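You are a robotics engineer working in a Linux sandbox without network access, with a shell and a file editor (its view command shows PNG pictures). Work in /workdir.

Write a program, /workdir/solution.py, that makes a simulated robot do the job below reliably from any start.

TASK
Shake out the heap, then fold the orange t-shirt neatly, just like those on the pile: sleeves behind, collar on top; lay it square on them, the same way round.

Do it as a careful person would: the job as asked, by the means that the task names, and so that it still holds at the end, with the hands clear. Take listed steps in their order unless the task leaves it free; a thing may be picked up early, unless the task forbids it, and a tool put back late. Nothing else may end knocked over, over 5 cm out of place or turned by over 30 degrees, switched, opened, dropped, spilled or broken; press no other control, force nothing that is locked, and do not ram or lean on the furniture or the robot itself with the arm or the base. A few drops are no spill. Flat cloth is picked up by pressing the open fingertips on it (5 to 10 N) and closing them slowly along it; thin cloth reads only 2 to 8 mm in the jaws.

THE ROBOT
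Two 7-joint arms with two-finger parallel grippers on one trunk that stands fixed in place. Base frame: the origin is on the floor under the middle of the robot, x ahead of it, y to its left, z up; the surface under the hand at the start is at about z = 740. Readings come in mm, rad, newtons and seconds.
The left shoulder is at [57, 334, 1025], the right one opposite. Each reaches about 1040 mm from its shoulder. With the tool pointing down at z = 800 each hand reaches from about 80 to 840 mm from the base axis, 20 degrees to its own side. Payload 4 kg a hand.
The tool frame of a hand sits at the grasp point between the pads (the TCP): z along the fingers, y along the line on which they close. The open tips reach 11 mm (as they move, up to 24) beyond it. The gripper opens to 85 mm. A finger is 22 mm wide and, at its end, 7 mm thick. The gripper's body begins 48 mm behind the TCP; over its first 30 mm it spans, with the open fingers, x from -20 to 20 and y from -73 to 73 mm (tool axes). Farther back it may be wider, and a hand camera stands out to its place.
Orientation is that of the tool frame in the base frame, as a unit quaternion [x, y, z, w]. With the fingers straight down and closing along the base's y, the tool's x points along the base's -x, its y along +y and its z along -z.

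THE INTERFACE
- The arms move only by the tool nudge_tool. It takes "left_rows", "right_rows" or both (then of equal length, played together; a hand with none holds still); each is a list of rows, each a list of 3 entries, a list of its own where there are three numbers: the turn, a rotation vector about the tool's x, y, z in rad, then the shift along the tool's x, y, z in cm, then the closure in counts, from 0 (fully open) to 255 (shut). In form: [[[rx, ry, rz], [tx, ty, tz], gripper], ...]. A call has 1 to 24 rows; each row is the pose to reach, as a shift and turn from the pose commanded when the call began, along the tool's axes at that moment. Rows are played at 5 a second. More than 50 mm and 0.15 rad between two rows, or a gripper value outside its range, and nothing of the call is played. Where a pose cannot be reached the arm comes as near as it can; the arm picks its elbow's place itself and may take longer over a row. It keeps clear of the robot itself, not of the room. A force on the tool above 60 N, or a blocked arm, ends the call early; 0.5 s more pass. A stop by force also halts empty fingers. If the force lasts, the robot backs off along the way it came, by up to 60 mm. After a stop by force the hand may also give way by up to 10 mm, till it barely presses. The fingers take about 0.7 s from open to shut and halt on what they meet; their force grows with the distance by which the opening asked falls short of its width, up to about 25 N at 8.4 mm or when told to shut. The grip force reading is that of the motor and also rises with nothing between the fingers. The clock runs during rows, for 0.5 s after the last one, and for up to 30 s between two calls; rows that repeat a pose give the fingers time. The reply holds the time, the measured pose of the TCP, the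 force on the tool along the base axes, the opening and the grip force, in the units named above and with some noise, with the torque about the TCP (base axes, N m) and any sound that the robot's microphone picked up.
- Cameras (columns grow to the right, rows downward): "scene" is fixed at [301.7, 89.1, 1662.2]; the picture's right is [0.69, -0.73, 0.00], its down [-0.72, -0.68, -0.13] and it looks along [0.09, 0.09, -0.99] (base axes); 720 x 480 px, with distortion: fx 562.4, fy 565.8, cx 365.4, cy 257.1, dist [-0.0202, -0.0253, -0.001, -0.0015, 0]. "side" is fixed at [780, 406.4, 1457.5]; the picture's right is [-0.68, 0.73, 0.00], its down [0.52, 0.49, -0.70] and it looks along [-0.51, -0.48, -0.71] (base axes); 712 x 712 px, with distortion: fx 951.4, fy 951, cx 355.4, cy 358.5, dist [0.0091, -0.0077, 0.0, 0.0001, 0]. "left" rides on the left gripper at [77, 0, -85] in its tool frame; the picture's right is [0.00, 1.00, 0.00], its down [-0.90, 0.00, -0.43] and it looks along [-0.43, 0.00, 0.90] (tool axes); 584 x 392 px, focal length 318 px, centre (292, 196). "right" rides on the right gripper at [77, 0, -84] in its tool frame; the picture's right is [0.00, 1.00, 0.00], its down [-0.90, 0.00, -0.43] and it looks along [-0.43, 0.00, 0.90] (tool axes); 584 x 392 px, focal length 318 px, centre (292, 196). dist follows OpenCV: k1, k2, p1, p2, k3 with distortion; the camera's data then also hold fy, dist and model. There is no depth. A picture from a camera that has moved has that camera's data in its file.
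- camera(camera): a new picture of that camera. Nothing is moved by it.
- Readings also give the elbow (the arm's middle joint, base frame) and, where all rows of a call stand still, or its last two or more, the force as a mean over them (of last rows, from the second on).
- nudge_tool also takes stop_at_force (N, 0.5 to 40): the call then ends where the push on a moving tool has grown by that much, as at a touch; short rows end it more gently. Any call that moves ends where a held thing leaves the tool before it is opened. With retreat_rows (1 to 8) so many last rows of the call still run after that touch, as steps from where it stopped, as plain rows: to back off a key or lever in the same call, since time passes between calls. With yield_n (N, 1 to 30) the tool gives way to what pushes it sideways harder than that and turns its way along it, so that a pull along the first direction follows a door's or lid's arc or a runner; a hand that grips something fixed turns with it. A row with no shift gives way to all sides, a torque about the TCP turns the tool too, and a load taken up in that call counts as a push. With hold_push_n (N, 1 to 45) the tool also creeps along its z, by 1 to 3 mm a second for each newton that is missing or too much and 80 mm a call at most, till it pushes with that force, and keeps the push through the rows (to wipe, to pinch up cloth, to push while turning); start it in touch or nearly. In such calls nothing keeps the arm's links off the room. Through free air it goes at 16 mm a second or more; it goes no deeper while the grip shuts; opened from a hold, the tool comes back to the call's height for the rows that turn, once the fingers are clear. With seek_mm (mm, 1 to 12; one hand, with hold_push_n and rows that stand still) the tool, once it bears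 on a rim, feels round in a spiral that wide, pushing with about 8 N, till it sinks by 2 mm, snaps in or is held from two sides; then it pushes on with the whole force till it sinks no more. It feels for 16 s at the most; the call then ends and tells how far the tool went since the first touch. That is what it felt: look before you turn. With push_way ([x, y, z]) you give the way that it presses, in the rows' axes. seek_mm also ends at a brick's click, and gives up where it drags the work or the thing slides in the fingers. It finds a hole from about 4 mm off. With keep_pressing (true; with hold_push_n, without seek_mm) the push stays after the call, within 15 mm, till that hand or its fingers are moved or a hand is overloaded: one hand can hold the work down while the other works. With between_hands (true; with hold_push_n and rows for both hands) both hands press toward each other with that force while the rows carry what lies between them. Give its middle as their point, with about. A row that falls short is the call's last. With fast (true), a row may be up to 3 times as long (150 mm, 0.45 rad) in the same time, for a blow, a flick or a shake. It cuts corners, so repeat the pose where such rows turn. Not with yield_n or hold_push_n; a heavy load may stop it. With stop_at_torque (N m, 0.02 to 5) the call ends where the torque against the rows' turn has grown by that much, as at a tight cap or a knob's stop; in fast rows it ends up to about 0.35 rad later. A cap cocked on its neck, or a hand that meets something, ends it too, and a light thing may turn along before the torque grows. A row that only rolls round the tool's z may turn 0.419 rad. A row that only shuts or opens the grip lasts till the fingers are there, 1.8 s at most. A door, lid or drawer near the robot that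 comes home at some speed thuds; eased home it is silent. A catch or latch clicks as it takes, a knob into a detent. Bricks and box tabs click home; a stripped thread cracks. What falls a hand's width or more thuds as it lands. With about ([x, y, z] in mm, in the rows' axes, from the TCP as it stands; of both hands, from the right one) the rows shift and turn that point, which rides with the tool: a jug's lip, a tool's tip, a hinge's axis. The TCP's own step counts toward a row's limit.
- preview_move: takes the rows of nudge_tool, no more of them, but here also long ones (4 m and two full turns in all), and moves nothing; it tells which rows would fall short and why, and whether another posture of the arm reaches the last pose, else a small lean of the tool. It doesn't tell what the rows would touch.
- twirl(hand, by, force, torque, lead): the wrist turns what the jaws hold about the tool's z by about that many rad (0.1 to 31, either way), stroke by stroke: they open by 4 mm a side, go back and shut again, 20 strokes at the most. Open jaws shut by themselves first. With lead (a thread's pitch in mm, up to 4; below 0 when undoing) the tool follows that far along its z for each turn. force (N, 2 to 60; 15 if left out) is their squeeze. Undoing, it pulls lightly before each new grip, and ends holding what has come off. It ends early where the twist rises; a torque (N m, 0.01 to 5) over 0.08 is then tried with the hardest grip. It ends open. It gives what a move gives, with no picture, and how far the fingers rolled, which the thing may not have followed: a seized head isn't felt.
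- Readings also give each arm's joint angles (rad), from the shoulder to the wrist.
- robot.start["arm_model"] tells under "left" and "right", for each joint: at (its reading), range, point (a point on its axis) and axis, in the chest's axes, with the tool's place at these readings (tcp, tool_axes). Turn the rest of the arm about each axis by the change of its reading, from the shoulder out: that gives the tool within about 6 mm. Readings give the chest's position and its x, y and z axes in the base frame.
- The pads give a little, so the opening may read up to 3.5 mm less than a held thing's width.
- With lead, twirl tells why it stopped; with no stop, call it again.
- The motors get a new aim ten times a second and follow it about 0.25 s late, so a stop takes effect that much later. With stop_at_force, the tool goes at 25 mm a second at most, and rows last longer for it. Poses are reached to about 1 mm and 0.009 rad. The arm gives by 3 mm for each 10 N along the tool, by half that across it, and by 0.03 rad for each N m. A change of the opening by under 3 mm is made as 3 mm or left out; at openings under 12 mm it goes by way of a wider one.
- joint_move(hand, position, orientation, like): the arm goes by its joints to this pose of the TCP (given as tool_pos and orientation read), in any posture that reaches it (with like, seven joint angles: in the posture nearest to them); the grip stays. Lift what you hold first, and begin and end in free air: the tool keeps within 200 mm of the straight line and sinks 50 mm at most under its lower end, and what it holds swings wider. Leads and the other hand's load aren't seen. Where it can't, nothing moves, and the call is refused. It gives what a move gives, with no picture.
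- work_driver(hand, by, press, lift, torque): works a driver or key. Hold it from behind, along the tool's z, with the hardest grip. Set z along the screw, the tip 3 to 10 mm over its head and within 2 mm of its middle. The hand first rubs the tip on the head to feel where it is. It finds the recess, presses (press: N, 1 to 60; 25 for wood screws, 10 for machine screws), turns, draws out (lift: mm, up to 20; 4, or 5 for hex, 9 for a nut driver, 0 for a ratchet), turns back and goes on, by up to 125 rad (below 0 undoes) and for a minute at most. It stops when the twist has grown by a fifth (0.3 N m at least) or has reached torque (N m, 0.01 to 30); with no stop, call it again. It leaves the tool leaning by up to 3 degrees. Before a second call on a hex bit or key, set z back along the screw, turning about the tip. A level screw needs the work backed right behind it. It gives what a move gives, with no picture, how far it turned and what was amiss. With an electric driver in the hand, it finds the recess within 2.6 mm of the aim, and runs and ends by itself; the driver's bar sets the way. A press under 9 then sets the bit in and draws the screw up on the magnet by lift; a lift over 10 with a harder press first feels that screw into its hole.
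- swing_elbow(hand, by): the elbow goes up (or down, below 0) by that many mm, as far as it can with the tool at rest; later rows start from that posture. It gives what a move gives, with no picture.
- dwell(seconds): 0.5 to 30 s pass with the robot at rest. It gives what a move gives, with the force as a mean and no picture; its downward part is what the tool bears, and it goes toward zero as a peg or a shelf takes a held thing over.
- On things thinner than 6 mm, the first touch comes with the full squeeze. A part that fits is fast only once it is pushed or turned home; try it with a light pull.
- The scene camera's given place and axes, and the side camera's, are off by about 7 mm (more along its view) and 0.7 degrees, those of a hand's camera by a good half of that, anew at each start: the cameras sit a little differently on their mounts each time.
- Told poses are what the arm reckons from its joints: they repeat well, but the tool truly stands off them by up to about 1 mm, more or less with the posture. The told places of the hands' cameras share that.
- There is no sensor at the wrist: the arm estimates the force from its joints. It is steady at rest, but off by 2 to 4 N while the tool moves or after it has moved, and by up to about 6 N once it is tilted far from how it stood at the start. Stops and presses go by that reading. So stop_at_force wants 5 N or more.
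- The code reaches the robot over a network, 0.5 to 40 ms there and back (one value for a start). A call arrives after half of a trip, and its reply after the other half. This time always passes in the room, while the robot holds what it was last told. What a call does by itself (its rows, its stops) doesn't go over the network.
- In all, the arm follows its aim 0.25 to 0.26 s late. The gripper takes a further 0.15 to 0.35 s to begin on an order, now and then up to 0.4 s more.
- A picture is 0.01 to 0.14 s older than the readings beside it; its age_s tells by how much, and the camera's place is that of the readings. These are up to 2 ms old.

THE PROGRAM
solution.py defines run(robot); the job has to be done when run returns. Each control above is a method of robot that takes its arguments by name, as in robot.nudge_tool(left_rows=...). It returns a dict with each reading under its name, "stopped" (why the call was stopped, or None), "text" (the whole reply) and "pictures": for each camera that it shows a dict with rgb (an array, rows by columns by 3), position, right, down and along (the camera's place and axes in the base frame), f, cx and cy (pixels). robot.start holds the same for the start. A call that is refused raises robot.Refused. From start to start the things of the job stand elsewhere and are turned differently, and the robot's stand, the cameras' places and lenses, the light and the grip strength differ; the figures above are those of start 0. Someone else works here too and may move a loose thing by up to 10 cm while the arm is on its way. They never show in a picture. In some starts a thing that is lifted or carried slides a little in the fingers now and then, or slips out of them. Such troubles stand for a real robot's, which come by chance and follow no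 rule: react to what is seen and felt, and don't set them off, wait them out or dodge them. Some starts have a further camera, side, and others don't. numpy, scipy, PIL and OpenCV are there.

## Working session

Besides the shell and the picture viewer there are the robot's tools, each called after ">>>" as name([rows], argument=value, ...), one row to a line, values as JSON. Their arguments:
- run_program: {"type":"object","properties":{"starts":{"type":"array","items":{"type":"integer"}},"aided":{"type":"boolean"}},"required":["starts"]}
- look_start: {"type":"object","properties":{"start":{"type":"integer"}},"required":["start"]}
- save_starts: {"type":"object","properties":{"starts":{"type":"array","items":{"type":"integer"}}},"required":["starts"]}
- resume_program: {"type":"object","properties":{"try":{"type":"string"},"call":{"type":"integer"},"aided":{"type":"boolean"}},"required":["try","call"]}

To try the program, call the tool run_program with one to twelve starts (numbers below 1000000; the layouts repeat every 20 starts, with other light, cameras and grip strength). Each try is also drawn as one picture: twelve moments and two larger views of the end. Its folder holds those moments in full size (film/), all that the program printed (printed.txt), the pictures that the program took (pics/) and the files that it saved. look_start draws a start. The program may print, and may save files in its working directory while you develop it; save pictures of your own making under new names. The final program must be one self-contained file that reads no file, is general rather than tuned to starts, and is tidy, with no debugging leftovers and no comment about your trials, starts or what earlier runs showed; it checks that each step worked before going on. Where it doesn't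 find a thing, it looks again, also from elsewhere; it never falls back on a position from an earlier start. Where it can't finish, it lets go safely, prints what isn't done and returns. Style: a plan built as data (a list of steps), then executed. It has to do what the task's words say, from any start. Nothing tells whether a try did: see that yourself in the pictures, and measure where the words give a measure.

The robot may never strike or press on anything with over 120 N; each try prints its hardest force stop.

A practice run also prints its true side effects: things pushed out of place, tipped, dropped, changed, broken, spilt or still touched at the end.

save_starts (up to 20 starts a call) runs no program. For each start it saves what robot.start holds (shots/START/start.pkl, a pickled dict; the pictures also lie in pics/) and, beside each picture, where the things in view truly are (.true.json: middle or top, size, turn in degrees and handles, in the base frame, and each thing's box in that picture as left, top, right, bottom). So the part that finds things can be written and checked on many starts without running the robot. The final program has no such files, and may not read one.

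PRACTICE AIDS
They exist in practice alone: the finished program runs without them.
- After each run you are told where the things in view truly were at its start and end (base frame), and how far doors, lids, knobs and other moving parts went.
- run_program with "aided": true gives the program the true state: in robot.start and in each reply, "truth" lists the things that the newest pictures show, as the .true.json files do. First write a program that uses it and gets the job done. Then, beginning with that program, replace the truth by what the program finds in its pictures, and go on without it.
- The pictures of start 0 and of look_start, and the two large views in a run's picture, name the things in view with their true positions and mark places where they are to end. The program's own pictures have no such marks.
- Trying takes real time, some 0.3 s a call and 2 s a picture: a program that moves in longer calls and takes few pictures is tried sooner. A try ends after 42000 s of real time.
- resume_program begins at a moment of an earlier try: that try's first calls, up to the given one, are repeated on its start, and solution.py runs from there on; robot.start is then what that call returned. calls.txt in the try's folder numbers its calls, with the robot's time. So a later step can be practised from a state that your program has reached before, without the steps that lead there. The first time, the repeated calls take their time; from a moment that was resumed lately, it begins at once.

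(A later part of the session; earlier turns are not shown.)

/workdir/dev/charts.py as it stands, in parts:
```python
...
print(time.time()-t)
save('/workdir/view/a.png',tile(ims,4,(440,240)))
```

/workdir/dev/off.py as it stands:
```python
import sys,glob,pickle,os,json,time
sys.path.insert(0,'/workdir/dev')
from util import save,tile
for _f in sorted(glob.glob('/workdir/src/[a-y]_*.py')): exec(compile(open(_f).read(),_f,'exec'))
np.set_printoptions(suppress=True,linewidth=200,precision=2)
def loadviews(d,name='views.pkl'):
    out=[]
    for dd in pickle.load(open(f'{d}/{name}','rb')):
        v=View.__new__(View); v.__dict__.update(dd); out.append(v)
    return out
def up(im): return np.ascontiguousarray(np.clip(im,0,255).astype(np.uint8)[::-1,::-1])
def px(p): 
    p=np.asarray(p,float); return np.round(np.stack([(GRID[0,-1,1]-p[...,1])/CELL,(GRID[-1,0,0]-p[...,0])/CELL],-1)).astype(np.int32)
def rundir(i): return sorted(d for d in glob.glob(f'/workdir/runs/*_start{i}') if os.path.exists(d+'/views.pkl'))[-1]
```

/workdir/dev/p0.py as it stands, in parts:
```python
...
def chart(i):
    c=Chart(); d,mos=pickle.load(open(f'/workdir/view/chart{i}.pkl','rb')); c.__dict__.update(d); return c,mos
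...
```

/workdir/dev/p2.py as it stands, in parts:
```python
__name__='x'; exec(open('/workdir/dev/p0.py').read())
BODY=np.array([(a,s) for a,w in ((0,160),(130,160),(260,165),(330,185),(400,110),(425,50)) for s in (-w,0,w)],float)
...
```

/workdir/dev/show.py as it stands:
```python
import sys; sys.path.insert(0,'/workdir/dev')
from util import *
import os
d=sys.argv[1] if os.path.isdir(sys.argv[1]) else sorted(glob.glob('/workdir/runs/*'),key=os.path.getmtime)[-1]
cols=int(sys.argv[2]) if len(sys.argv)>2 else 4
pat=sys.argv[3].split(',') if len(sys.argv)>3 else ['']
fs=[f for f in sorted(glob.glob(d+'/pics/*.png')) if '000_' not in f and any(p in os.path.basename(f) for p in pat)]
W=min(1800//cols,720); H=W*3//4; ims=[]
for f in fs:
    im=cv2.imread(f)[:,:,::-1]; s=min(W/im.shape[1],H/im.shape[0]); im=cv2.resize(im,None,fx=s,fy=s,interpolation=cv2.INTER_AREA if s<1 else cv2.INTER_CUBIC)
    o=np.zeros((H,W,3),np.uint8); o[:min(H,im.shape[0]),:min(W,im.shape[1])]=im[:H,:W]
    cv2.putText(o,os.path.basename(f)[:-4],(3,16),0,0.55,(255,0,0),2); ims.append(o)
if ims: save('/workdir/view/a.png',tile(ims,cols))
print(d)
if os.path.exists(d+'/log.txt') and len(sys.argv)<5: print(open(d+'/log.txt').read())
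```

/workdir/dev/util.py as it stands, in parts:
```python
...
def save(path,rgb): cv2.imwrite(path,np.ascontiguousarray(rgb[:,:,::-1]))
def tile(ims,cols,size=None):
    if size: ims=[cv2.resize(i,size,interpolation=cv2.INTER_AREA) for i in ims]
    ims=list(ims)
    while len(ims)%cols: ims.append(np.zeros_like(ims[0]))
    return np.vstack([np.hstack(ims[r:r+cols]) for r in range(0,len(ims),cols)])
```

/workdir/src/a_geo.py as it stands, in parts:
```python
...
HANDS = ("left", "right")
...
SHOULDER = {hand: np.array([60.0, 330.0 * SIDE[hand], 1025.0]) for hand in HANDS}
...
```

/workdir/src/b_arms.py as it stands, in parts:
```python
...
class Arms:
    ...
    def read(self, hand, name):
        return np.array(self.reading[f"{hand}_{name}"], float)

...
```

```bash
cd /workdir; for f in e4 e5 e6 e7 e10 e15 e16 lib1 lib1b; do echo "#### $f"; cat dev/$f.py; done
```

```text
#### e4
def run(robot):
    b=Bot(robot); k=shirt(robot.start); T=table(which(k))
    c=np.array(k['centre'][:2]); A=np.array(k['own_corners'][2][:2]); B=np.array(k['own_corners'][3][:2])
    b.go(fast=True,left=park(b,'left'),right=park(b,'right'))
    b.look('right',c,z=1000)
    b.go(fast=True,right=b.at('right',np.r_[B-[0,80],1000]))
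    B=B+unit(B-c)*8
    b.pinch(w0=40,left=(A,rad(-60)),right=(B,rad(20)))
    yl,yr=rad(-87),rad(93)
    L=lambda u,v,z,y=yl: b.at('left',T(u,v,z),y); R=lambda u,v,z,y=yr: b.at('right',T(u,v,z),y)
    b.go(left=[b.at('left',np.r_[A,900]),L(35,130,1170)],right=[b.at('right',np.r_[B,900]),R(415,130,1170)]); b.show('lifted'); snap(b,'side','left','right')
    dx=np.r_[T(0,1)-T(0,0),0,0,0,0,0]*45; dz=np.r_[0,0,-25,0,0,0,0]
    b.play({h:[b.q[h]+dx,b.q[h]+dx,b.q[h]-dx+dz,b.q[h]-dx+dz]*2+[b.q[h]]*2 for h in HANDS},fast=True); b.show('shaken'); snap(b,'side','scene')
    P=[(10,1100),(90,1000),(200,890),(330,800),(380,782)]
    b.go(left=[L(30,v,z) for v,z in P],right=[R(420,v,z) for v,z in P]); b.show('laid'); snap(b,'side')
    b.release(left=[0,20],right=[0,-20])
    b.go(fast=True,left=park(b,'left'))
    b.look('right',T(220,230),yaw=rad(3)); snap(b,'side','scene'); b.show('end')
#### e5
def run(robot):
    b=Bot(robot); T=table(0); k=snap(b,'right')
    H0,H1=[np.array(p[:2]) for p in k['own_corners'][:2]]
    e=unit(H0-H1); n=np.array([-e[1],e[0]]); a=ang(e)
    b.go(fast=True,right=b.at('right',np.r_[H0,1000],a+np.pi))
    b.pinch(w0=40,left=(H1+e*12+n*10,a),right=(H0-e*12+n*10,a+np.pi))
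    half=(np.linalg.norm(H0-H1)-24)/2-3; u0=215
    yl,yr=rad(-87),rad(93)
    L=lambda v,z: b.at('left',T(u0-half,v,z),yl); R=lambda v,z: b.at('right',T(u0+half,v,z),yr)
    P=[(170,860),(280,1050),(330,1230)]
    b.go(left=[L(*p) for p in P],right=[R(*p) for p in P]); b.show('lifted'); snap(b,'side')
    dx=np.r_[T(0,1)-T(0,0),0,0,0,0,0]*45; dz=np.r_[0,0,-25,0,0,0,0]
    b.play({h:[b.q[h]+dx,b.q[h]+dx,b.q[h]-dx+dz,b.q[h]-dx+dz]*2+[b.q[h]]*2 for h in HANDS},fast=True); b.show('shaken'); snap(b,'side')
    b.go(left=L(470,1200),right=R(470,1200)); b.show('out'); snap(b,'side')
    P=[(440,1140),(330,1010),(200,890),(80,800),(30,778)]
    b.go(left=[L(*p) for p in P],right=[R(*p) for p in P]); b.show('laid')
    b.release(left=[-20,0],right=[-20,0])
    b.go(fast=True,left=park(b,'left'))
    b.look('right',T(220,200),yaw=rad(3),z=1150); snap(b,'side'); b.show('end')
#### e6
def fold(b,pts,w0=36,lift=0.85,end=8,n=8,sweep=25,look=()):
    """pts: hand -> (P,Q,yaw); P pinch middle, Q where the tips go"""
    b.pinch(w0=w0,**{h:(P,yaw) for h,(P,Q,yaw) in pts.items()})
    snap(b,*look)
    ways={h:[] for h in pts}
    for h,(P,Q,yaw) in pts.items():
        r=np.linalg.norm(Q-P)/2
        for t in np.linspace(0,1,n+1)[1:]:
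            f=(1-np.cos(np.pi*t))/2
            f=0.5*f+0.5*t
            ways[h].append(b.pinch_pose(h,P+(Q-P)*f,yaw,0,2+end*t+lift*r*np.sin(np.pi*t)))
    b.go(**ways); b.show('folded'); snap(b,*look)
    b.release(w=30,up=90,**{h:unit(Q-P)*sweep*2 for h,(P,Q,yaw) in pts.items()})
def run(robot):
    b=Bot(robot); T=table(0)
    O=np.array([270.,-14]); al=rad(2.9); a=vec(al); s=vec(al+np.pi/2)
    S=lambda A,B: O+a*A+s*B
    f=92
    # left side: right hand at the hem, left hand at the sleeve
    b.go(fast=True,left=b.at('left',np.r_[S(330,200),950],al),right=b.at('right',np.r_[S(20,50),950],al))
    fold(b,{'left':(S(330,168),S(330,2*f-150+4),al),'right':(S(20,148),S(20,2*f-130+4),al)},look=('side','left','right'))
    b.go(fast=True,left=park(b,'left'))
    b.look('right',T(220,220),yaw=rad(3),z=1100); snap(b,'side')
    b.go(fast=True,left=b.at('left',np.r_[S(20,-50),950],al),right=b.at('right',np.r_[S(330,-200),950],al))
    fold(b,{'right':(S(335,-180),S(335,-(2*f-162+4)),al),'left':(S(20,-148),S(20,-(2*f-130+4)),al)},look=('side',))
    b.go(fast=True,left=park(b,'left'))
    b.look('right',T(220,220),yaw=rad(3),z=1100); snap(b,'side'); b.show('end')
#### e7
def run(robot):
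    b=Bot(robot); T=table(0)
    O=np.array([267.,0]); al=rad(1.8); a=vec(al); s=vec(al+np.pi/2)
    S=lambda A,B: O+a*A+s*B
    f=92
    fold(b,{'right':(S(300,-178),S(298,-(2*f-160)),al)},look=('side',))
    k=b.look('right',T(220,220),yaw=rad(3),z=1100); snap(b,'side')
    H=np.array(k['own_corners'][0][:2])
    fold(b,{'right':(H+a*20+s*8,S(22,-(2*f-130)),al)},look=('side',))
    b.look('right',T(220,220),yaw=rad(3),z=1100); snap(b,'side'); b.show('end')
#### e10
def run(robot):
    b=Bot(robot); T=table(0); k=snap(b,'right')
    N=np.array(k['neck'][:2]); a=np.array([1.,0]); s=np.array([0,1.])
    b.go(fast=True,right=b.at('right',np.r_[520,-200,1050]))
    pts={'left':(N-a*16+s*62,rad(90),-s*0.3),'right':(N-a*20-s*62,rad(-90),s*0.3)}
    pinch2(b,pts,w0=40); snap(b,'side','left','right')
    D=N[0]-16-272; ways={h:[] for h in pts}
    for h,(P,yaw,lean) in pts.items():
        for t in np.linspace(0,1,11)[1:]:
            f=0.25*(1-np.cos(np.pi*t))+0.5*t
            ways[h].append(tipq(np.r_[P-a*D*f,745+14*t+0.8*D/2*np.sin(np.pi*t)],yaw,lean+a*0.5*t))
    b.go(**{h:w[:6] for h,w in ways.items()}); snap(b,'side')
    b.go(**{h:w[6:] for h,w in ways.items()}); b.show('folded'); snap(b,'side')
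    b.release(w=22,up=70,left=-a*40,right=-a*40)
    b.go(fast=True,left=park(b,'left'))
    b.look('right',T(220,150),yaw=rad(3),z=1050); snap(b,'side'); b.show('half')
#### e15
def run(robot):
    b=Bot(robot); T=table(0); h='right'
    y0=rad(10); a=vec(y0); PC=np.array([465.,-317]); D=PC+a*290; far=PC+a*114
    F=D-a*108; y=y0-np.pi/2
    jump(b,'left',np.r_[560,110,900,rad(-90),0,-1.4,85],0.3)
    jump(b,'right',tipq(np.r_[F,900],y,w=44),0.4)
    b.pinch(w0=50,gap=1.0,right=(F+a*12,y)); snap(b,'left')
    for seg in (((-40,40),(-20,80),(10,115)),((50,145),(80,158)),((110,162),(140,158)),((170,140),(195,112)),((210,85),(214,68))):
        b.go(right=[tipq(np.r_[far-a*x,740+z],y) for x,z in seg]); snap(b,'left')
    b.show('on')
    b.release(w=30,right=-a*20); snap(b,'left')
    b.look('right',PC,yaw=y0,z=1100); snap(b,'side'); b.show('end')
#### e16
def run(robot):
    b=Bot(robot); T=table(0); h='right'; k=snap(b,'right'); S,al=frame(k); s=vec(al+np.pi/2); a=vec(al); f=92
    # untuck left sleeve by its top edge
    P=S(355,140); grab(b,h,P,-a,al+np.pi/2)
    b.go(right=[b.pinch_pose(h,P-a*15,al+np.pi/2,0,75)]); snap(b,'side')
    b.go(right=[b.pinch_pose(h,P+s*15,al+np.pi/2,0,45),b.pinch_pose(h,P+a*15,al+np.pi/2,0,8)])
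    b.release(w=26,right=a*30)
    k=b.look('right',T(220,220),yaw=rad(3),z=1100); snap(b,'side'); S,al=frame(k)
    # hem corner first, then the sleeve
    P=S(30,134); grab(b,h,P,-s,al); over(b,h,P,S(34,2*f-134+3),al,look=('side',))
    k=b.look('right',T(220,220),yaw=rad(3),z=1100); snap(b,'side')
    A=np.array(k['own_corners'][2][:2]); P=A-a*25-s*25; B=(P-S(0,0))@s
    grab(b,h,P,-s,al); over(b,h,P,P-s*(2*(B-f)-3),al,look=('side',))
    k=b.look('right',T(220,220),yaw=rad(3),z=1100); snap(b,'side'); S,al=frame(k)
    # right side in one go
    P=S(215,-134); grab(b,h,P,s,al); over(b,h,P,S(215,-(2*f-134+3)),al,look=('side',))
    k=b.look('right',T(220,220),yaw=rad(3),z=1100); snap(b,'side'); b.show('end')
#### lib1
import time, pickle
import numpy as np, cv2
from scipy.spatial.transform import Rotation as Rot
HANDS=('left','right')
_log=open('log.txt','w')
def print(*a): _log.write(' '.join(map(str,a))+'\n'); _log.flush()
SH={'left':np.array([57.,334,1025]),'right':np.array([57.,-334,1025])}
rad=np.radians; deg=np.degrees
def unit(v):
    v=np.asarray(v,float); return v/np.linalg.norm(v)
def vec(a): return np.array([np.cos(a),np.sin(a)])
def ang(v): return float(np.arctan2(v[1],v[0]))
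def wrap(a): return (a+np.pi)%(2*np.pi)-np.pi
def rot_of(q):
    return Rot.from_rotvec([q[5],-q[4],0]).as_matrix()@Rot.from_euler('z',q[3]).as_matrix()@np.diag([1.,-1,-1])
def reach_ok(h,p,lean,margin=30):
    t=np.hypot(*lean); z=np.r_[np.sinc(t/np.pi)*np.asarray(lean),-np.cos(t)]
    w=np.asarray(p[:3])-309.4*z-SH[h]; d=np.linalg.norm(w)
    if d>735-margin or d<260: return False
    a=np.arccos((314.3**2+d*d-420.8**2)/(2*314.3*d)); e=w/d; up=unit(np.array([0,0,1.])-e*e[2])
    return (e*np.cos(a)-up*np.sin(a))@z>np.cos(rad(108))
def auto_lean(h,p,along=None,least=0.0):
    if np.linalg.norm(np.asarray(p[:2])-SH[h][:2])<400 and p[2]<1000: return np.zeros(2)
    d=unit(np.asarray(p[:2])-SH[h][:2]) if along is None else along
    for t in np.arange(least,1.75,0.02):
        if reach_ok(h,p,d*t): return d*t
    return None
def bearing(h,p): return ang(np.asarray(p[:2])-SH[h][:2])
def near(a,ref): return ref+wrap(a-ref)
def ext(w):
    s=(w/2-5)/57.15; return 24.3-57.15*(1-np.sqrt(1-s*s))
def cnt(w): return int(round(np.clip(255*(1-w/85.),0,255)))
class Bot:
    """q = x,y,z,yaw of camera side,lean x,lean y,width"""
    def __init__(s,robot,yaw0=None):
        s.r=robot; s.last=robot.start; s.q={}; s.t=time.time()
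        for h in HANDS:
            p,R=s.pose(h); j7=s.last[h+'_joint angles'][6]
            s.q[h]=np.r_[s.read(h,bearing(h,p)+(-j7 if h=='left' else j7)),s.last[h+'_width'] if s.last[h+'_width']>14 else 0]
    def pose(s,h): return np.array(s.last[h+'_tool_pos'],float), Rot.from_quat(s.last[h+'_orientation']).as_matrix()
    def read(s,h,ref):
        p,R=s.pose(h); z=R[:,2]; t=np.arccos(np.clip(-z[2],-1,1)); lean=z[:2]/max(np.hypot(*z[:2]),1e-9)*t
        x=Rot.from_rotvec([-lean[1],lean[0],0]).apply(R[:,0])
        return np.r_[p,near(ang(x),ref),lean]
    def keep(s,rep):
        if 'left_tool_pos' in rep: s.last=rep
        return rep
    def at(s,h,p,yaw=None,w=None,lean=None,least=0.0):
        q=s.q[h].copy(); q[:3]=p
        if yaw is not None: q[3]=yaw
        if w is not None: q[6]=w
        if lean is None: lean=auto_lean(h,p,least=least)
        if lean is None: print('   unreachable',h,np.round(p)); lean=unit(np.asarray(p[:2])-SH[h][:2])*1.3
        q[4:6]=lean
        return q
    def rows(s,h,qs):
        p0,R0=s.pose(h)
        return [[Rot.from_matrix(R0.T@rot_of(q)).as_rotvec().tolist(),(R0.T@(q[:3]-p0)/10).tolist(),cnt(q[6])] for q in qs]
    def play(s,paths,**kw):
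        n=max(len(p) for p in paths.values())
        for i in range(0,n,24):
            part={h:(list(p)+[p[-1]]*(n-len(p)))[i:i+24] for h,p in paths.items()}
            rep=s.keep(s.r.nudge_tool(**{h+'_rows':s.rows(h,p) for h,p in part.items()},**kw))
            for h,p in part.items():
                s.q[h]=np.r_[s.read(h,p[-1][3]),p[-1][6]]
                e=np.linalg.norm(s.q[h][:3]-p[-1][:3])
                if e>6 or abs(s.q[h][3]-p[-1][3])>0.08: print('   short',h,round(e),np.round(s.q[h]-p[-1],2),s.last[h+'_joint angles'])
            if rep['stopped']:
                print('   stopped',rep['stopped']); break
        return rep
    def route(s,ways,step=44,turn=0.13,start=None):
        """ways: hand -> list of q (same length)"""
        prev={h:(start or s.q)[h] for h in ways}; out={h:[] for h in ways}
        for k in range(len(next(iter(ways.values())))):
            n=1
            for h in ways:
                d=ways[h][k]-prev[h]
                n=max(n,int(np.ceil(max(np.linalg.norm(d[:3])/step,np.hypot(abs(d[3])+0.3*np.hypot(*d[4:6]),np.hypot(*d[4:6]))/turn))))
            for h in ways:
                out[h]+=[prev[h]+(ways[h][k]-prev[h])*j/n for j in range(1,n+1)]; prev[h]=ways[h][k]
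        return out
    def go(s,step=44,fast=False,opts={},**ways):
        ways={h:(v if isinstance(v,list) else [v]) for h,v in ways.items()}
        if fast: return s.play(s.route(ways,step*3,0.39),fast=True,**opts)
        return s.play(s.route(ways,step),**opts)
    def cam(s,c):
        rep=s.r.camera(camera=c); s.keep(rep); return rep['pictures'][c],rep
    def show(s,tag=''):
        l=s.last; t=time.time(); d=t-s.t; s.t=t
        print(f'[{d:3.0f}]',tag,'t',l['time_s'],*[f"{h[0]} p{np.round(l[h+'_tool_pos']).astype(int)} F{l[h+'_ft_force']} w{l[h+'_width']} g{l[h+'_grasp_force']}" for h in HANDS])
    def pinch_pose(s,h,P,yaw,w,gap):
        """tips' lowest corner gap mm over the table; tilt about the closing axis"""
        P=np.r_[P[:2],760.]; d=vec(yaw)
        lean=auto_lean(h,P,along=d*np.sign(d@(P[:2]-SH[h][:2])))
        if lean is None: lean=d*0.8
        t=lean@d; e=ext(w)
        return np.r_[P[:2]-d*(e*np.sin(t)),740+gap+e*np.cos(t)+10*abs(np.sin(t)),yaw,lean,w]
    def pinch(s,w0=45,gap=0.0,z0=0,up=90,**pts):
        """pts: hand -> (P,yaw)"""
        W=lambda h: w0[h] if isinstance(w0,dict) else w0
        pp=lambda h,w,g: s.pinch_pose(h,pts[h][0],pts[h][1],w,g+z0)
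        s.go(fast=True,**{h:pp(h,W(h),up) for h in pts})
        paths=s.route({h:[pp(h,W(h),14)] for h in pts})
        for h in pts: paths[h]+=[pp(h,W(h),3),pp(h,W(h),gap)]
        s.play(paths); s.show('pressed')
        s.play({h:[pp(h,0,gap+1.5),pp(h,0,gap+1.8),pp(h,0,gap+2.1)] for h in pts}); s.show('pinched')
    def release(s,w=40,up=80,**back):
        ways={}
        for h,d in back.items():
            q=s.q[h].copy(); q[6]=w; d=np.r_[d,0,0,0,0,0]
            ways[h]=[q+np.r_[0,0,1,0,0,0,0],q+np.r_[0,0,2,0,0,0,0],q+np.r_[0,0,3,0,0,0,0],q+d*0.5+np.r_[0,0,25,0,0,0,0],q+d+np.r_[0,0,up,0,0,0,0]]
        s.go(**ways); s.show('let go')
    def look(s,h,P,z=1130,yaw=None):
        b=bearing(h,P) if yaw is None else yaw
        p=np.r_[np.asarray(P[:2])+vec(b)*25,z]
        for back in range(0,400,20):
            pp=p-np.r_[vec(b)*back,0]; t=0.44+np.arctan2(back,z+110-740)
            if reach_ok(h,pp,vec(b)*t): break
        s.go(fast=True,**{h:np.r_[pp,b,vec(b)*t,85]})
        return snap(s,h)
def shirt(rep):
    t=rep.get('truth')
    if isinstance(t,dict): t=t.get('things',t)
    for k in t or []:
        if 'orange' in k['name']: return k
def snap(b,*cams):
    k=None
    for c in cams:
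        p,rep=b.cam(c); k=shirt(rep) or k
    if k: print('   truth',np.array(k['own_corners'],int).tolist(),'neck',k['neck'],'open',k['lies_open'],'top',k['top_z'])
    return k
TAB={0:(3,247,205),2:(7,428,290),3:(-1,356,257),4:(0,298,358),7:(-1,216,-195),9:(3,342,-242),10:(-6,380,121),11:(-5,281,245),12:(0,224,524),13:(0,296,148),14:(-6,370,-253),19:(-4,459,250)}
HEAP={0:(448,87),2:(651,142),3:(605,123),4:(501,236),7:(392,-386),9:(525,-381),10:(572,-113),11:(407,59),12:(395,395),13:(469,25),14:(570,-464),19:(614,86)}
def which(k): return min(HEAP,key=lambda i:np.hypot(*(np.array(HEAP[i])-k['centre'][:2])))
def table(i):
    a,x,y=TAB[i]; v=vec(rad(a)); u=np.array([v[1],-v[0]])
    return lambda U,V,z=None: (np.array([x,y])+u*U+v*V) if z is None else np.r_[np.array([x,y])+u*U+v*V,z]
def park(b,h,w=85):
    sg=1 if h=='left' else -1
    return np.r_[380,sg*420,1120,0,0,0,w]
#### lib1b
def fold(b,pts,w0=36,lift=0.85,end=8,n=8,sweep=25,look=()):
    """pts: hand -> (P,Q,yaw); P pinch middle, Q where the tips go"""
    b.pinch(w0=w0,**{h:(P,yaw) for h,(P,Q,yaw) in pts.items()})
    snap(b,*look)
    ways={h:[] for h in pts}
    for h,(P,Q,yaw) in pts.items():
        r=np.linalg.norm(Q-P)/2
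        for t in np.linspace(0,1,n+1)[1:]:
            f=(1-np.cos(np.pi*t))/2
            f=0.5*f+0.5*t
            ways[h].append(b.pinch_pose(h,P+(Q-P)*f,yaw,0,2+end*t+lift*r*np.sin(np.pi*t)))
    b.go(**ways); b.show('folded'); snap(b,*look)
    b.release(w=30,up=90,**{h:unit(Q-P)*sweep*2 for h,(P,Q,yaw) in pts.items()})
def fold1(b,h,P,Q,yaw,w0=30,lift=0.75,end=12,tilt=0.5,n=10,sweep=30,look=(),mid=()):
    b.pinch(w0=w0,**{h:(P,yaw)}); snap(b,*look)
    r=np.linalg.norm(Q-P)/2; d=unit(Q-P); ways=[]
    for t in np.linspace(0,1,n+1)[1:]:
        f=0.25*(1-np.cos(np.pi*t))+0.5*t
        lean=-d*tilt*t
        tip=np.r_[P+(Q-P)*f,742+end*t+lift*r*np.sin(np.pi*t)]
        q=np.r_[tip,yaw,lean,0]; q[:3]-=rot_of(q)[:,2]*24.3
        ways.append(q)
    if mid:
        b.go(**{h:ways[:7]}); snap(b,*mid); ways=ways[7:]
    b.go(**{h:ways}); b.show('folded'); snap(b,*look)
    b.release(w=22,up=70,**{h:d*sweep*2})
def tipq(tip,yaw,lean=(0,0),w=0):
    q=np.r_[tip,yaw,lean,w]; q[:3]-=rot_of(q)[:,2]*ext(w); return q
def ik(h,q,swivel=0.5):
    sg=1 if h=='left' else -1; R=rot_of(q); S=np.array([60.,sg*330,1025]); W=q[:3]-309.4*R[:,2]
    d=np.linalg.norm(W-S); e=(W-S)/d
    up=unit(np.array([0,0,1.])-e*e[2]); out=np.cross(up,e)*sg
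    c=np.clip((420.8**2+d*d-314.3**2)/(2*420.8*d),-1,1)
    e1=e*c+np.sqrt(1-c*c)*(up*np.cos(swivel)+out*np.sin(swivel)); E=S+420.8*e1
    a1=ang(e1); q2=np.arccos(e1[2]); R2=Rot.from_euler('ZY',[a1,q2]).as_matrix()
    f=R2.T@unit(W-E); a3=ang(f); q4=np.arccos(f[2]); R4=R2@Rot.from_euler('ZY',[a3,q4]).as_matrix()
    a5,q6,a7=Rot.from_matrix(R4.T@R@np.diag([-1.,-1,1])).as_euler('ZYZ')
    return np.array([-sg*a1,q2,sg*a3,q4,sg*a5,q6,sg*a7]),E,W
def jump(b,h,q,swivel=0.5):
    j,E,W=ik(h,q,swivel)
    b.keep(b.r.joint_move(hand=h,position=q[:3].tolist(),orientation=Rot.from_matrix(rot_of(q)).as_quat().tolist(),like=j.tolist()))
    b.q[h]=np.r_[b.read(h,q[3]),b.q[h][6]]
    print('   jump',h,j.round(2),b.last[h+'_joint angles'],E.round(),b.last[h+'_elbow'],b.last['time_s'])
def pinch2(b,pts,w0=40,gap=0.0,z=740):
    """pts: hand -> (P,yaw,lean)"""
    def pp(h,w,g):
        P,yaw,lean=pts[h]; return tipq(np.r_[P,z+g+10*np.sin(np.hypot(*lean))],yaw,lean,w)
    for h in pts: jump(b,h,pp(h,w0,110))
    paths=b.route({h:[pp(h,w0,30)] for h in pts})
    for h in pts: paths[h]+=[pp(h,w0,30),pp(h,w0,14),pp(h,w0,3),pp(h,w0,gap)]
    b.play(paths); b.show('pressed')
    b.play({h:[pp(h,0,gap+1.5),pp(h,0,gap+1.8),pp(h,0,gap+2.1)] for h in pts}); b.show('pinched')
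def frame(k):
    H=np.array(k['own_corners'][0][:2]); N=np.array(k['neck'][:2]); al=ang(N-H)-np.arctan2(158,418)
    a=vec(al); s=vec(al+np.pi/2); O=H+158*s
    return (lambda A,B: O+a*A+s*B),al
def grab(b,h,P,d,yaw,w0=30,gap=0.0):
    """inner finger stays at P, the outer one sweeps in along d"""
    C=P-d*w0/2; pp=lambda P,w,g: b.pinch_pose(h,P,yaw,w,g)
    b.go(fast=True,**{h:pp(C,w0,70)})
    paths=b.route({h:[pp(C,w0,14)]}); paths[h]+=[pp(C,w0,3),pp(C,w0,gap)]
    b.play(paths); b.show('pressed')
    b.play({h:[pp(P-d*w0*0.25,0,gap+1),pp(P-d*2,0,gap+1.8),pp(P-d*2,0,gap+2.1)]}); b.show('pinched')
def over(b,h,P,Q,yaw,lift=0.85,end=8,n=8,sweep=40,look=()):
    r=np.linalg.norm(Q-P)/2; ways=[]
    for t in np.linspace(0,1,n+1)[1:]:
        f=0.25*(1-np.cos(np.pi*t))+0.5*t
        ways.append(b.pinch_pose(h,P+(Q-P)*f,yaw,0,2+end*t+lift*r*np.sin(np.pi*t)))
    b.go(**{h:ways}); b.show('over'); snap(b,*look)
    b.release(w=26,up=80,**{h:unit(Q-P)*sweep})
```

View /workdir/start0/pics/000_scene.png

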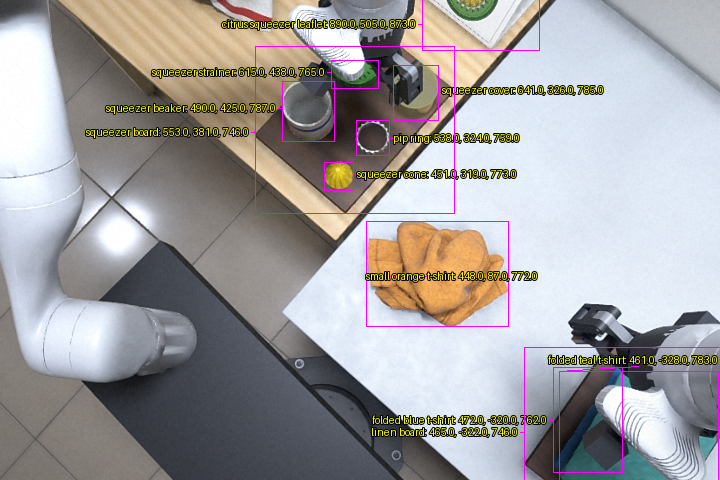

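```bash
cd /workdir; cat > dev/lay20.py <<'E'
__name__='x'; exec(open('/workdir/dev/p0.py').read())
ims=[]
for i in range(20):
    ch,mos=chart(i); mos=mos.astype(np.float32); f=ch.room>0
    mos[f]=mos[f]*0.85+np.array([0,35,0]); im=up(mos)
    for h in HANDS: cv2.circle(im,tuple(px(SHOULDER[h][:2])),25,(255,0,0),3); cv2.circle(im,tuple(px(SHOULDER[h][:2])),450,(255,0,0),1)
    cv2.putText(im,str(i),(10,60),0,2,(255,255,0),4)
    ims.append(im)
save('/workdir/view/a.png',tile(ims,4,(484,264)))
E
python dev/lay20.py; cat shots/0/pics/*side*.true.json | head -c 3000
```

```text
{"time_s": 0.0, "things": [{"name": "small orange t-shirt", "centre": [448.0, 87.0, 772.0], "corners": [[353.0, 140.0, 742.0], [510.0, -18.0, 743.0], [544.0, 28.0, 744.0], [411.0, 209.0, 748.0]], "top_z": 851.0, "own_corners": [[527.0, 85.0, 741.0], [454.0, 83.0, 741.0], [408.0, 190.0, 741.0], [496.0, 6.0, 741.0]], "lies_open": 0.2, "neck": [366.0, 118.0, 745.0], "box": [214, 436, 485, 643]}, {"name": "squeezer cover", "centre": [641.0, 326.0, 785.0], "size": [79.0, 79.0, 66.0], "yaw": -87.0, "tilt": 0, "foot_top_z": [752.0, 818.0]}, {"name": "pip ring", "centre": [538.0, 324.0, 759.0], "size": [58.0, 58.0, 14.0], "yaw": -87.0, "tilt": 0, "foot_top_z": [752.0, 766.0]}, {"name": "squeezer cone", "centre": [451.0, 319.0, 773.0], "size": [47.0, 47.0, 42.0], "yaw": -87.0, "tilt": 0, "foot_top_z": [752.0, 794.0], "box": [539, 691, 602, 719]}, {"name": "squeezer beaker", "centre": [490.0, 425.0, 787.0], "size": [80.0, 80.0, 70.0], "yaw": -87.0, "tilt": 0, "foot_top_z": [752.0, 822.0]}, {"name": "squeezer board", "centre": [553.0, 381.0, 746.0], "size": [210.0, 290.0, 12.0], "yaw": -87.0, "tilt": 0, "foot_top_z": [740.0, 752.0], "box": [494, 656, 633, 719]}, {"name": "squeezer strainer", "centre": [615.0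, 438.0, 765.0], "size": [88.0, 88.0, 27.0], "yaw": -87.0, "tilt": 0, "foot_top_z": [752.0, 779.0]}, {"name": "folded teal t-shirt", "centre": [461.0, -328.0, 783.0], "size": [189.0, 229.0, 21.0], "yaw": -82.0, "tilt": 0, "foot_top_z": [773.0, 794.0], "box": [-5, 229, 174, 400]}, {"name": "folded blue t-shirt", "centre": [472.0, -320.0, 762.0], "size": [189.0, 229.0, 21.0], "yaw": -85.0, "tilt": 0, "foot_top_z": [750.0, 774.0], "box": [-5, 295, 179, 420]}, {"name": "linen board", "centre": [465.0, -322.0, 746.0], "size": [230.0, 260.0, 12.0], "yaw": -84.0, "tilt": 0, "foot_top_z": [740.0, 752.0], "box": [-5, 288, 218, 469]}, {"name": "citrus squeezer leaflet", "centre": [890.0, 505.0, 873.0], "size": [420.0, 193.0, 265.0], "yaw": -87.0, "tilt": 0, "foot_top_z": [740.0, 1005.0]}]}
```

View /workdir/view/a.png

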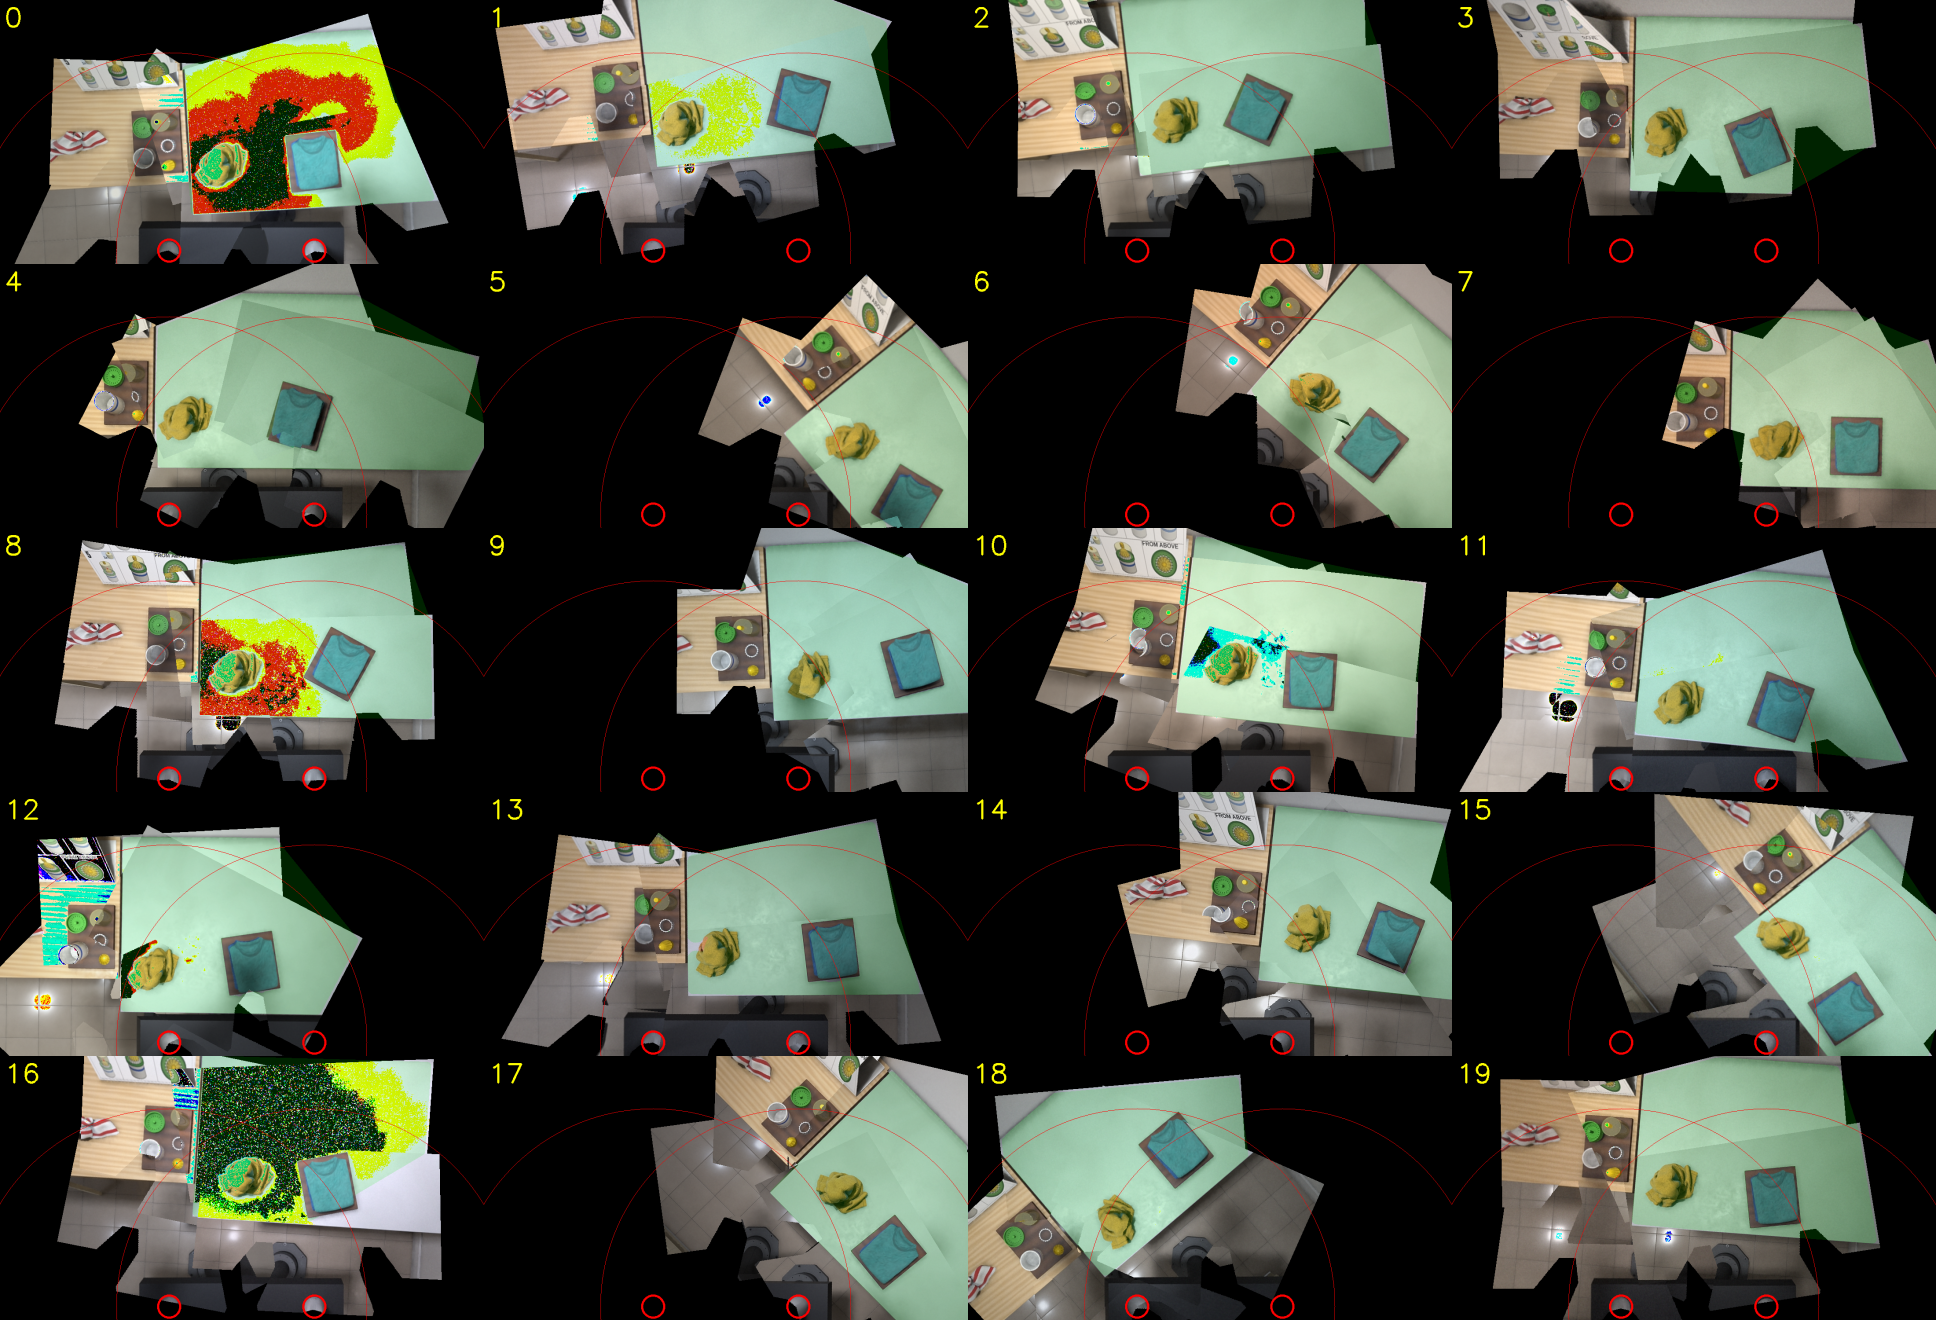

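```bash
cd /workdir; for f in e11 e12 e13 e14; do echo "#### $f"; cat dev/$f.py; done; ls runs; for r in 012 013 014 015 016; do ls runs/${r}_start0/pics | tr '\n' ' '; echo; done
```

```text
#### e11
def run(robot):
    b=Bot(robot); T=table(0); h='right'
    C=np.array([372.,0]); y0=rad(90); w=85
    b.go(fast=True,right=tipq(np.r_[C,830],y0,w=w))
    b.go(right=[tipq(np.r_[C,z],y0,w=w) for z in (790,760,750,744)]); b.show('pressed'); snap(b,'side')
    D=np.array([520.,-10])
    b.go(right=tipq(np.r_[(C+D)/2,744],y0-rad(85),w=w)); b.show('half'); snap(b,'side')
    b.go(right=tipq(np.r_[D,744],y0-rad(170),w=w)); b.show('turned'); snap(b,'side')
    b.go(right=tipq(np.r_[D,830],y0-rad(170),w=w))
    b.look('right',D,yaw=rad(3),z=1050); snap(b,'side'); b.show('end')
#### e12
def run(robot):
    b=Bot(robot); T=table(0); h='right'
    C=np.array([518.,-8]); y0=rad(10); w=80; a=vec(y0); ln=a*0.3
    PC=np.array([465.,-317]); D=PC+a*290
    q=lambda P,z: tipq(np.r_[P,z+3],y0,ln,w=w)
    b.go(fast=True,right=q(C,830))
    b.go(right=[q(C,z) for z in (790,760,750,744)]); b.show('pressed')
    b.go(right=[q(P,744) for P in ((670,-30),(750,-150),D)]); b.show('slid')
    b.go(right=[q(D,760)]); b.go(right=[q(D,850)])
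    b.look('right',PC+a*180,yaw=y0,z=1100); b.show('behind')
    F=D-a*108; y=y0-np.pi/2
    b.go(fast=True,right=tipq(np.r_[F,900],y,w=44))
    b.pinch(w0=44,gap=1.0,right=(F+a*8,y)); snap(b,'right')
    E=PC-a*110
    b.go(right=[tipq(np.r_[F-a*5,800],y),tipq(np.r_[F-a*40,835],y)]); snap(b,'left','right','scene')
    b.go(right=[tipq(np.r_[PC,830],y)]); snap(b,'side','scene')
    b.go(right=[tipq(np.r_[E+a*30,815],y),tipq(np.r_[E,802],y)]); b.show('on'); snap(b,'side')
    b.release(w=30,right=-a*20)
    b.look('right',PC,yaw=y0,z=1100); snap(b,'side'); b.show('end')
#### e13
def run(robot):
    b=Bot(robot); T=table(0); h='right'
    C=np.array([518.,-8]); y0=rad(10); a=vec(y0); PC=np.array([465.,-317])
    F=C-a*108; y=y0-np.pi/2
    jump(b,'right',tipq(np.r_[F,900],y,w=85))
    b.pinch(w0=44,gap=1.0,right=(F+a*10,y)); snap(b,'side')
    b.go(right=[tipq(np.r_[F+a*x,740+z],y) for x,z in ((30,60),(90,140),(160,210),(190,290))]); b.show('up'); snap(b,'side')
    far=PC+a*114
    b.go(right=tipq(np.r_[far+a*25,794+235],y),left=np.r_[480,90,900,rad(-90),0,-1.45,85]); snap(b,'left')
    for seg in (((-5,195),(40,160)),((90,120),(130,85)),((175,45),(205,22),(217,10))):
        b.go(right=[tipq(np.r_[far-a*x,794+z],y,a*0.4*x/217) for x,z in seg]); snap(b,'left')
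    b.show('on')
    b.release(w=30,right=-a*20); snap(b,'left')
    b.look('right',PC,yaw=y0,z=1100); snap(b,'side'); b.show('end')
#### e14
TURN=0
def run(robot):
    b=Bot(robot); T=table(0); h='right'
    C=np.array([520.,-8]); y0=rad(10); a=vec(y0); PC=np.array([465.,-317]); y=y0+TURN; w=80
    q=lambda P,z,w=0: tipq(np.r_[P,z],y,w=w)
    b.go(fast=True,right=q(C,830,w),left=np.r_[300,190,900,rad(-75),0.35,-1.35,85])
    b.go(right=[q(C,z,w) for z in (790,760,750,743)]); b.show('pressed')
    b.play({h:[q(C,743,40),q(C,743,40)]}); b.show('40')
    b.play({h:[q(C,744),q(C,744.3),q(C,744.6)]}); b.show('pinched'); snap(b,'side')
    b.go(right=q(C,890)); b.show('up'); snap(b,'side','left')
    b.go(right=q(PC,890)); snap(b,'left')
    b.go(right=[q(PC,z) for z in (850,820,806,799)]); b.show('down'); snap(b,'left')
    b.play({h:[q(PC,798,40),q(PC,798,40),q(PC,798,w),q(PC,798,w),q(PC,798,w)]}); b.show('spread'); snap(b,'left')
    b.go(right=q(PC,810,w)); b.go(right=q(PC,900,w)); snap(b,'left')
    b.look('right',PC,yaw=y0,z=1100); snap(b,'side'); b.show('end')
002_start0
003_start0
003_start13
004_start0
004_start10
004_start11
004_start12
004_start13
004_start14
004_start19
004_start2
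004_start3
004_start4
004_start7
004_start9
005_start0
006_start0
007_start0
008_start0
009_start0
010_start0
011_start0
012_start0
013_start0
014_start0
015_start0
016_start0
017_start0
018_start0
019_start0
019_start1
019_start2
019_start3
019_start4
019_start5
019_start6
019_start7
019_start8
019_start9
020_start0
020_start10
020_start11
020_start12
020_start13
020_start14
020_start15
020_start16
020_start17
020_start18
020_start19
021_start0
022_start0
023_start0
024_start0
121_side.json 121_side.png 124_side.json 124_side.png 127_side.json 127_side.png 129_side.json 129_side.png 132_right.json 132_right.png 133_side.json 133_side.png 
135_side.json 135_side.png 143_right.json 143_right.png 149_right.json 149_right.png 151_left.json 151_left.png 152_right.json 152_right.png 153_scene.json 153_scene.png 155_side.json 155_side.png 156_scene.json 156_scene.png 158_side.json 158_side.png 161_right.json 161_right.png 162_side.json 162_side.png 
136_side.json 136_side.png 142_side.json 142_side.png 144_side.json 144_side.png 147_left.json 147_left.png 149_left.json 149_left.png 151_left.json 151_left.png 153_left.json 153_left.png 155_left.json 155_left.png 158_right.json 158_right.png 159_side.json 159_side.png 
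136_side.json 136_side.png 142_side.json 142_side.png 144_side.json 144_side.png 145_left.json 145_left.png 147_left.json 147_left.png 149_left.json 149_left.png 151_left.json 151_left.png 155_left.json 155_left.png 157_right.json 157_right.png 158_side.json 158_side.png 
145_right.json 145_right.png 153_left.json 153_left.png 155_left.json 155_left.png 157_left.json 157_left.png 159_left.json 159_left.png 161_left.json 161_left.png 164_left.json 164_left.png 166_left.json 166_left.png 168_right.json 168_right.png 169_side.json 169_side.png 
```

```bash
cd /workdir; python dev/show.py runs/014_start0 5 '' x; cp view/a.png view/b1.png; python dev/show.py runs/016_start0 5 '' x; cp view/a.png view/b2.png
```

```text
runs/014_start0
runs/016_start0
```

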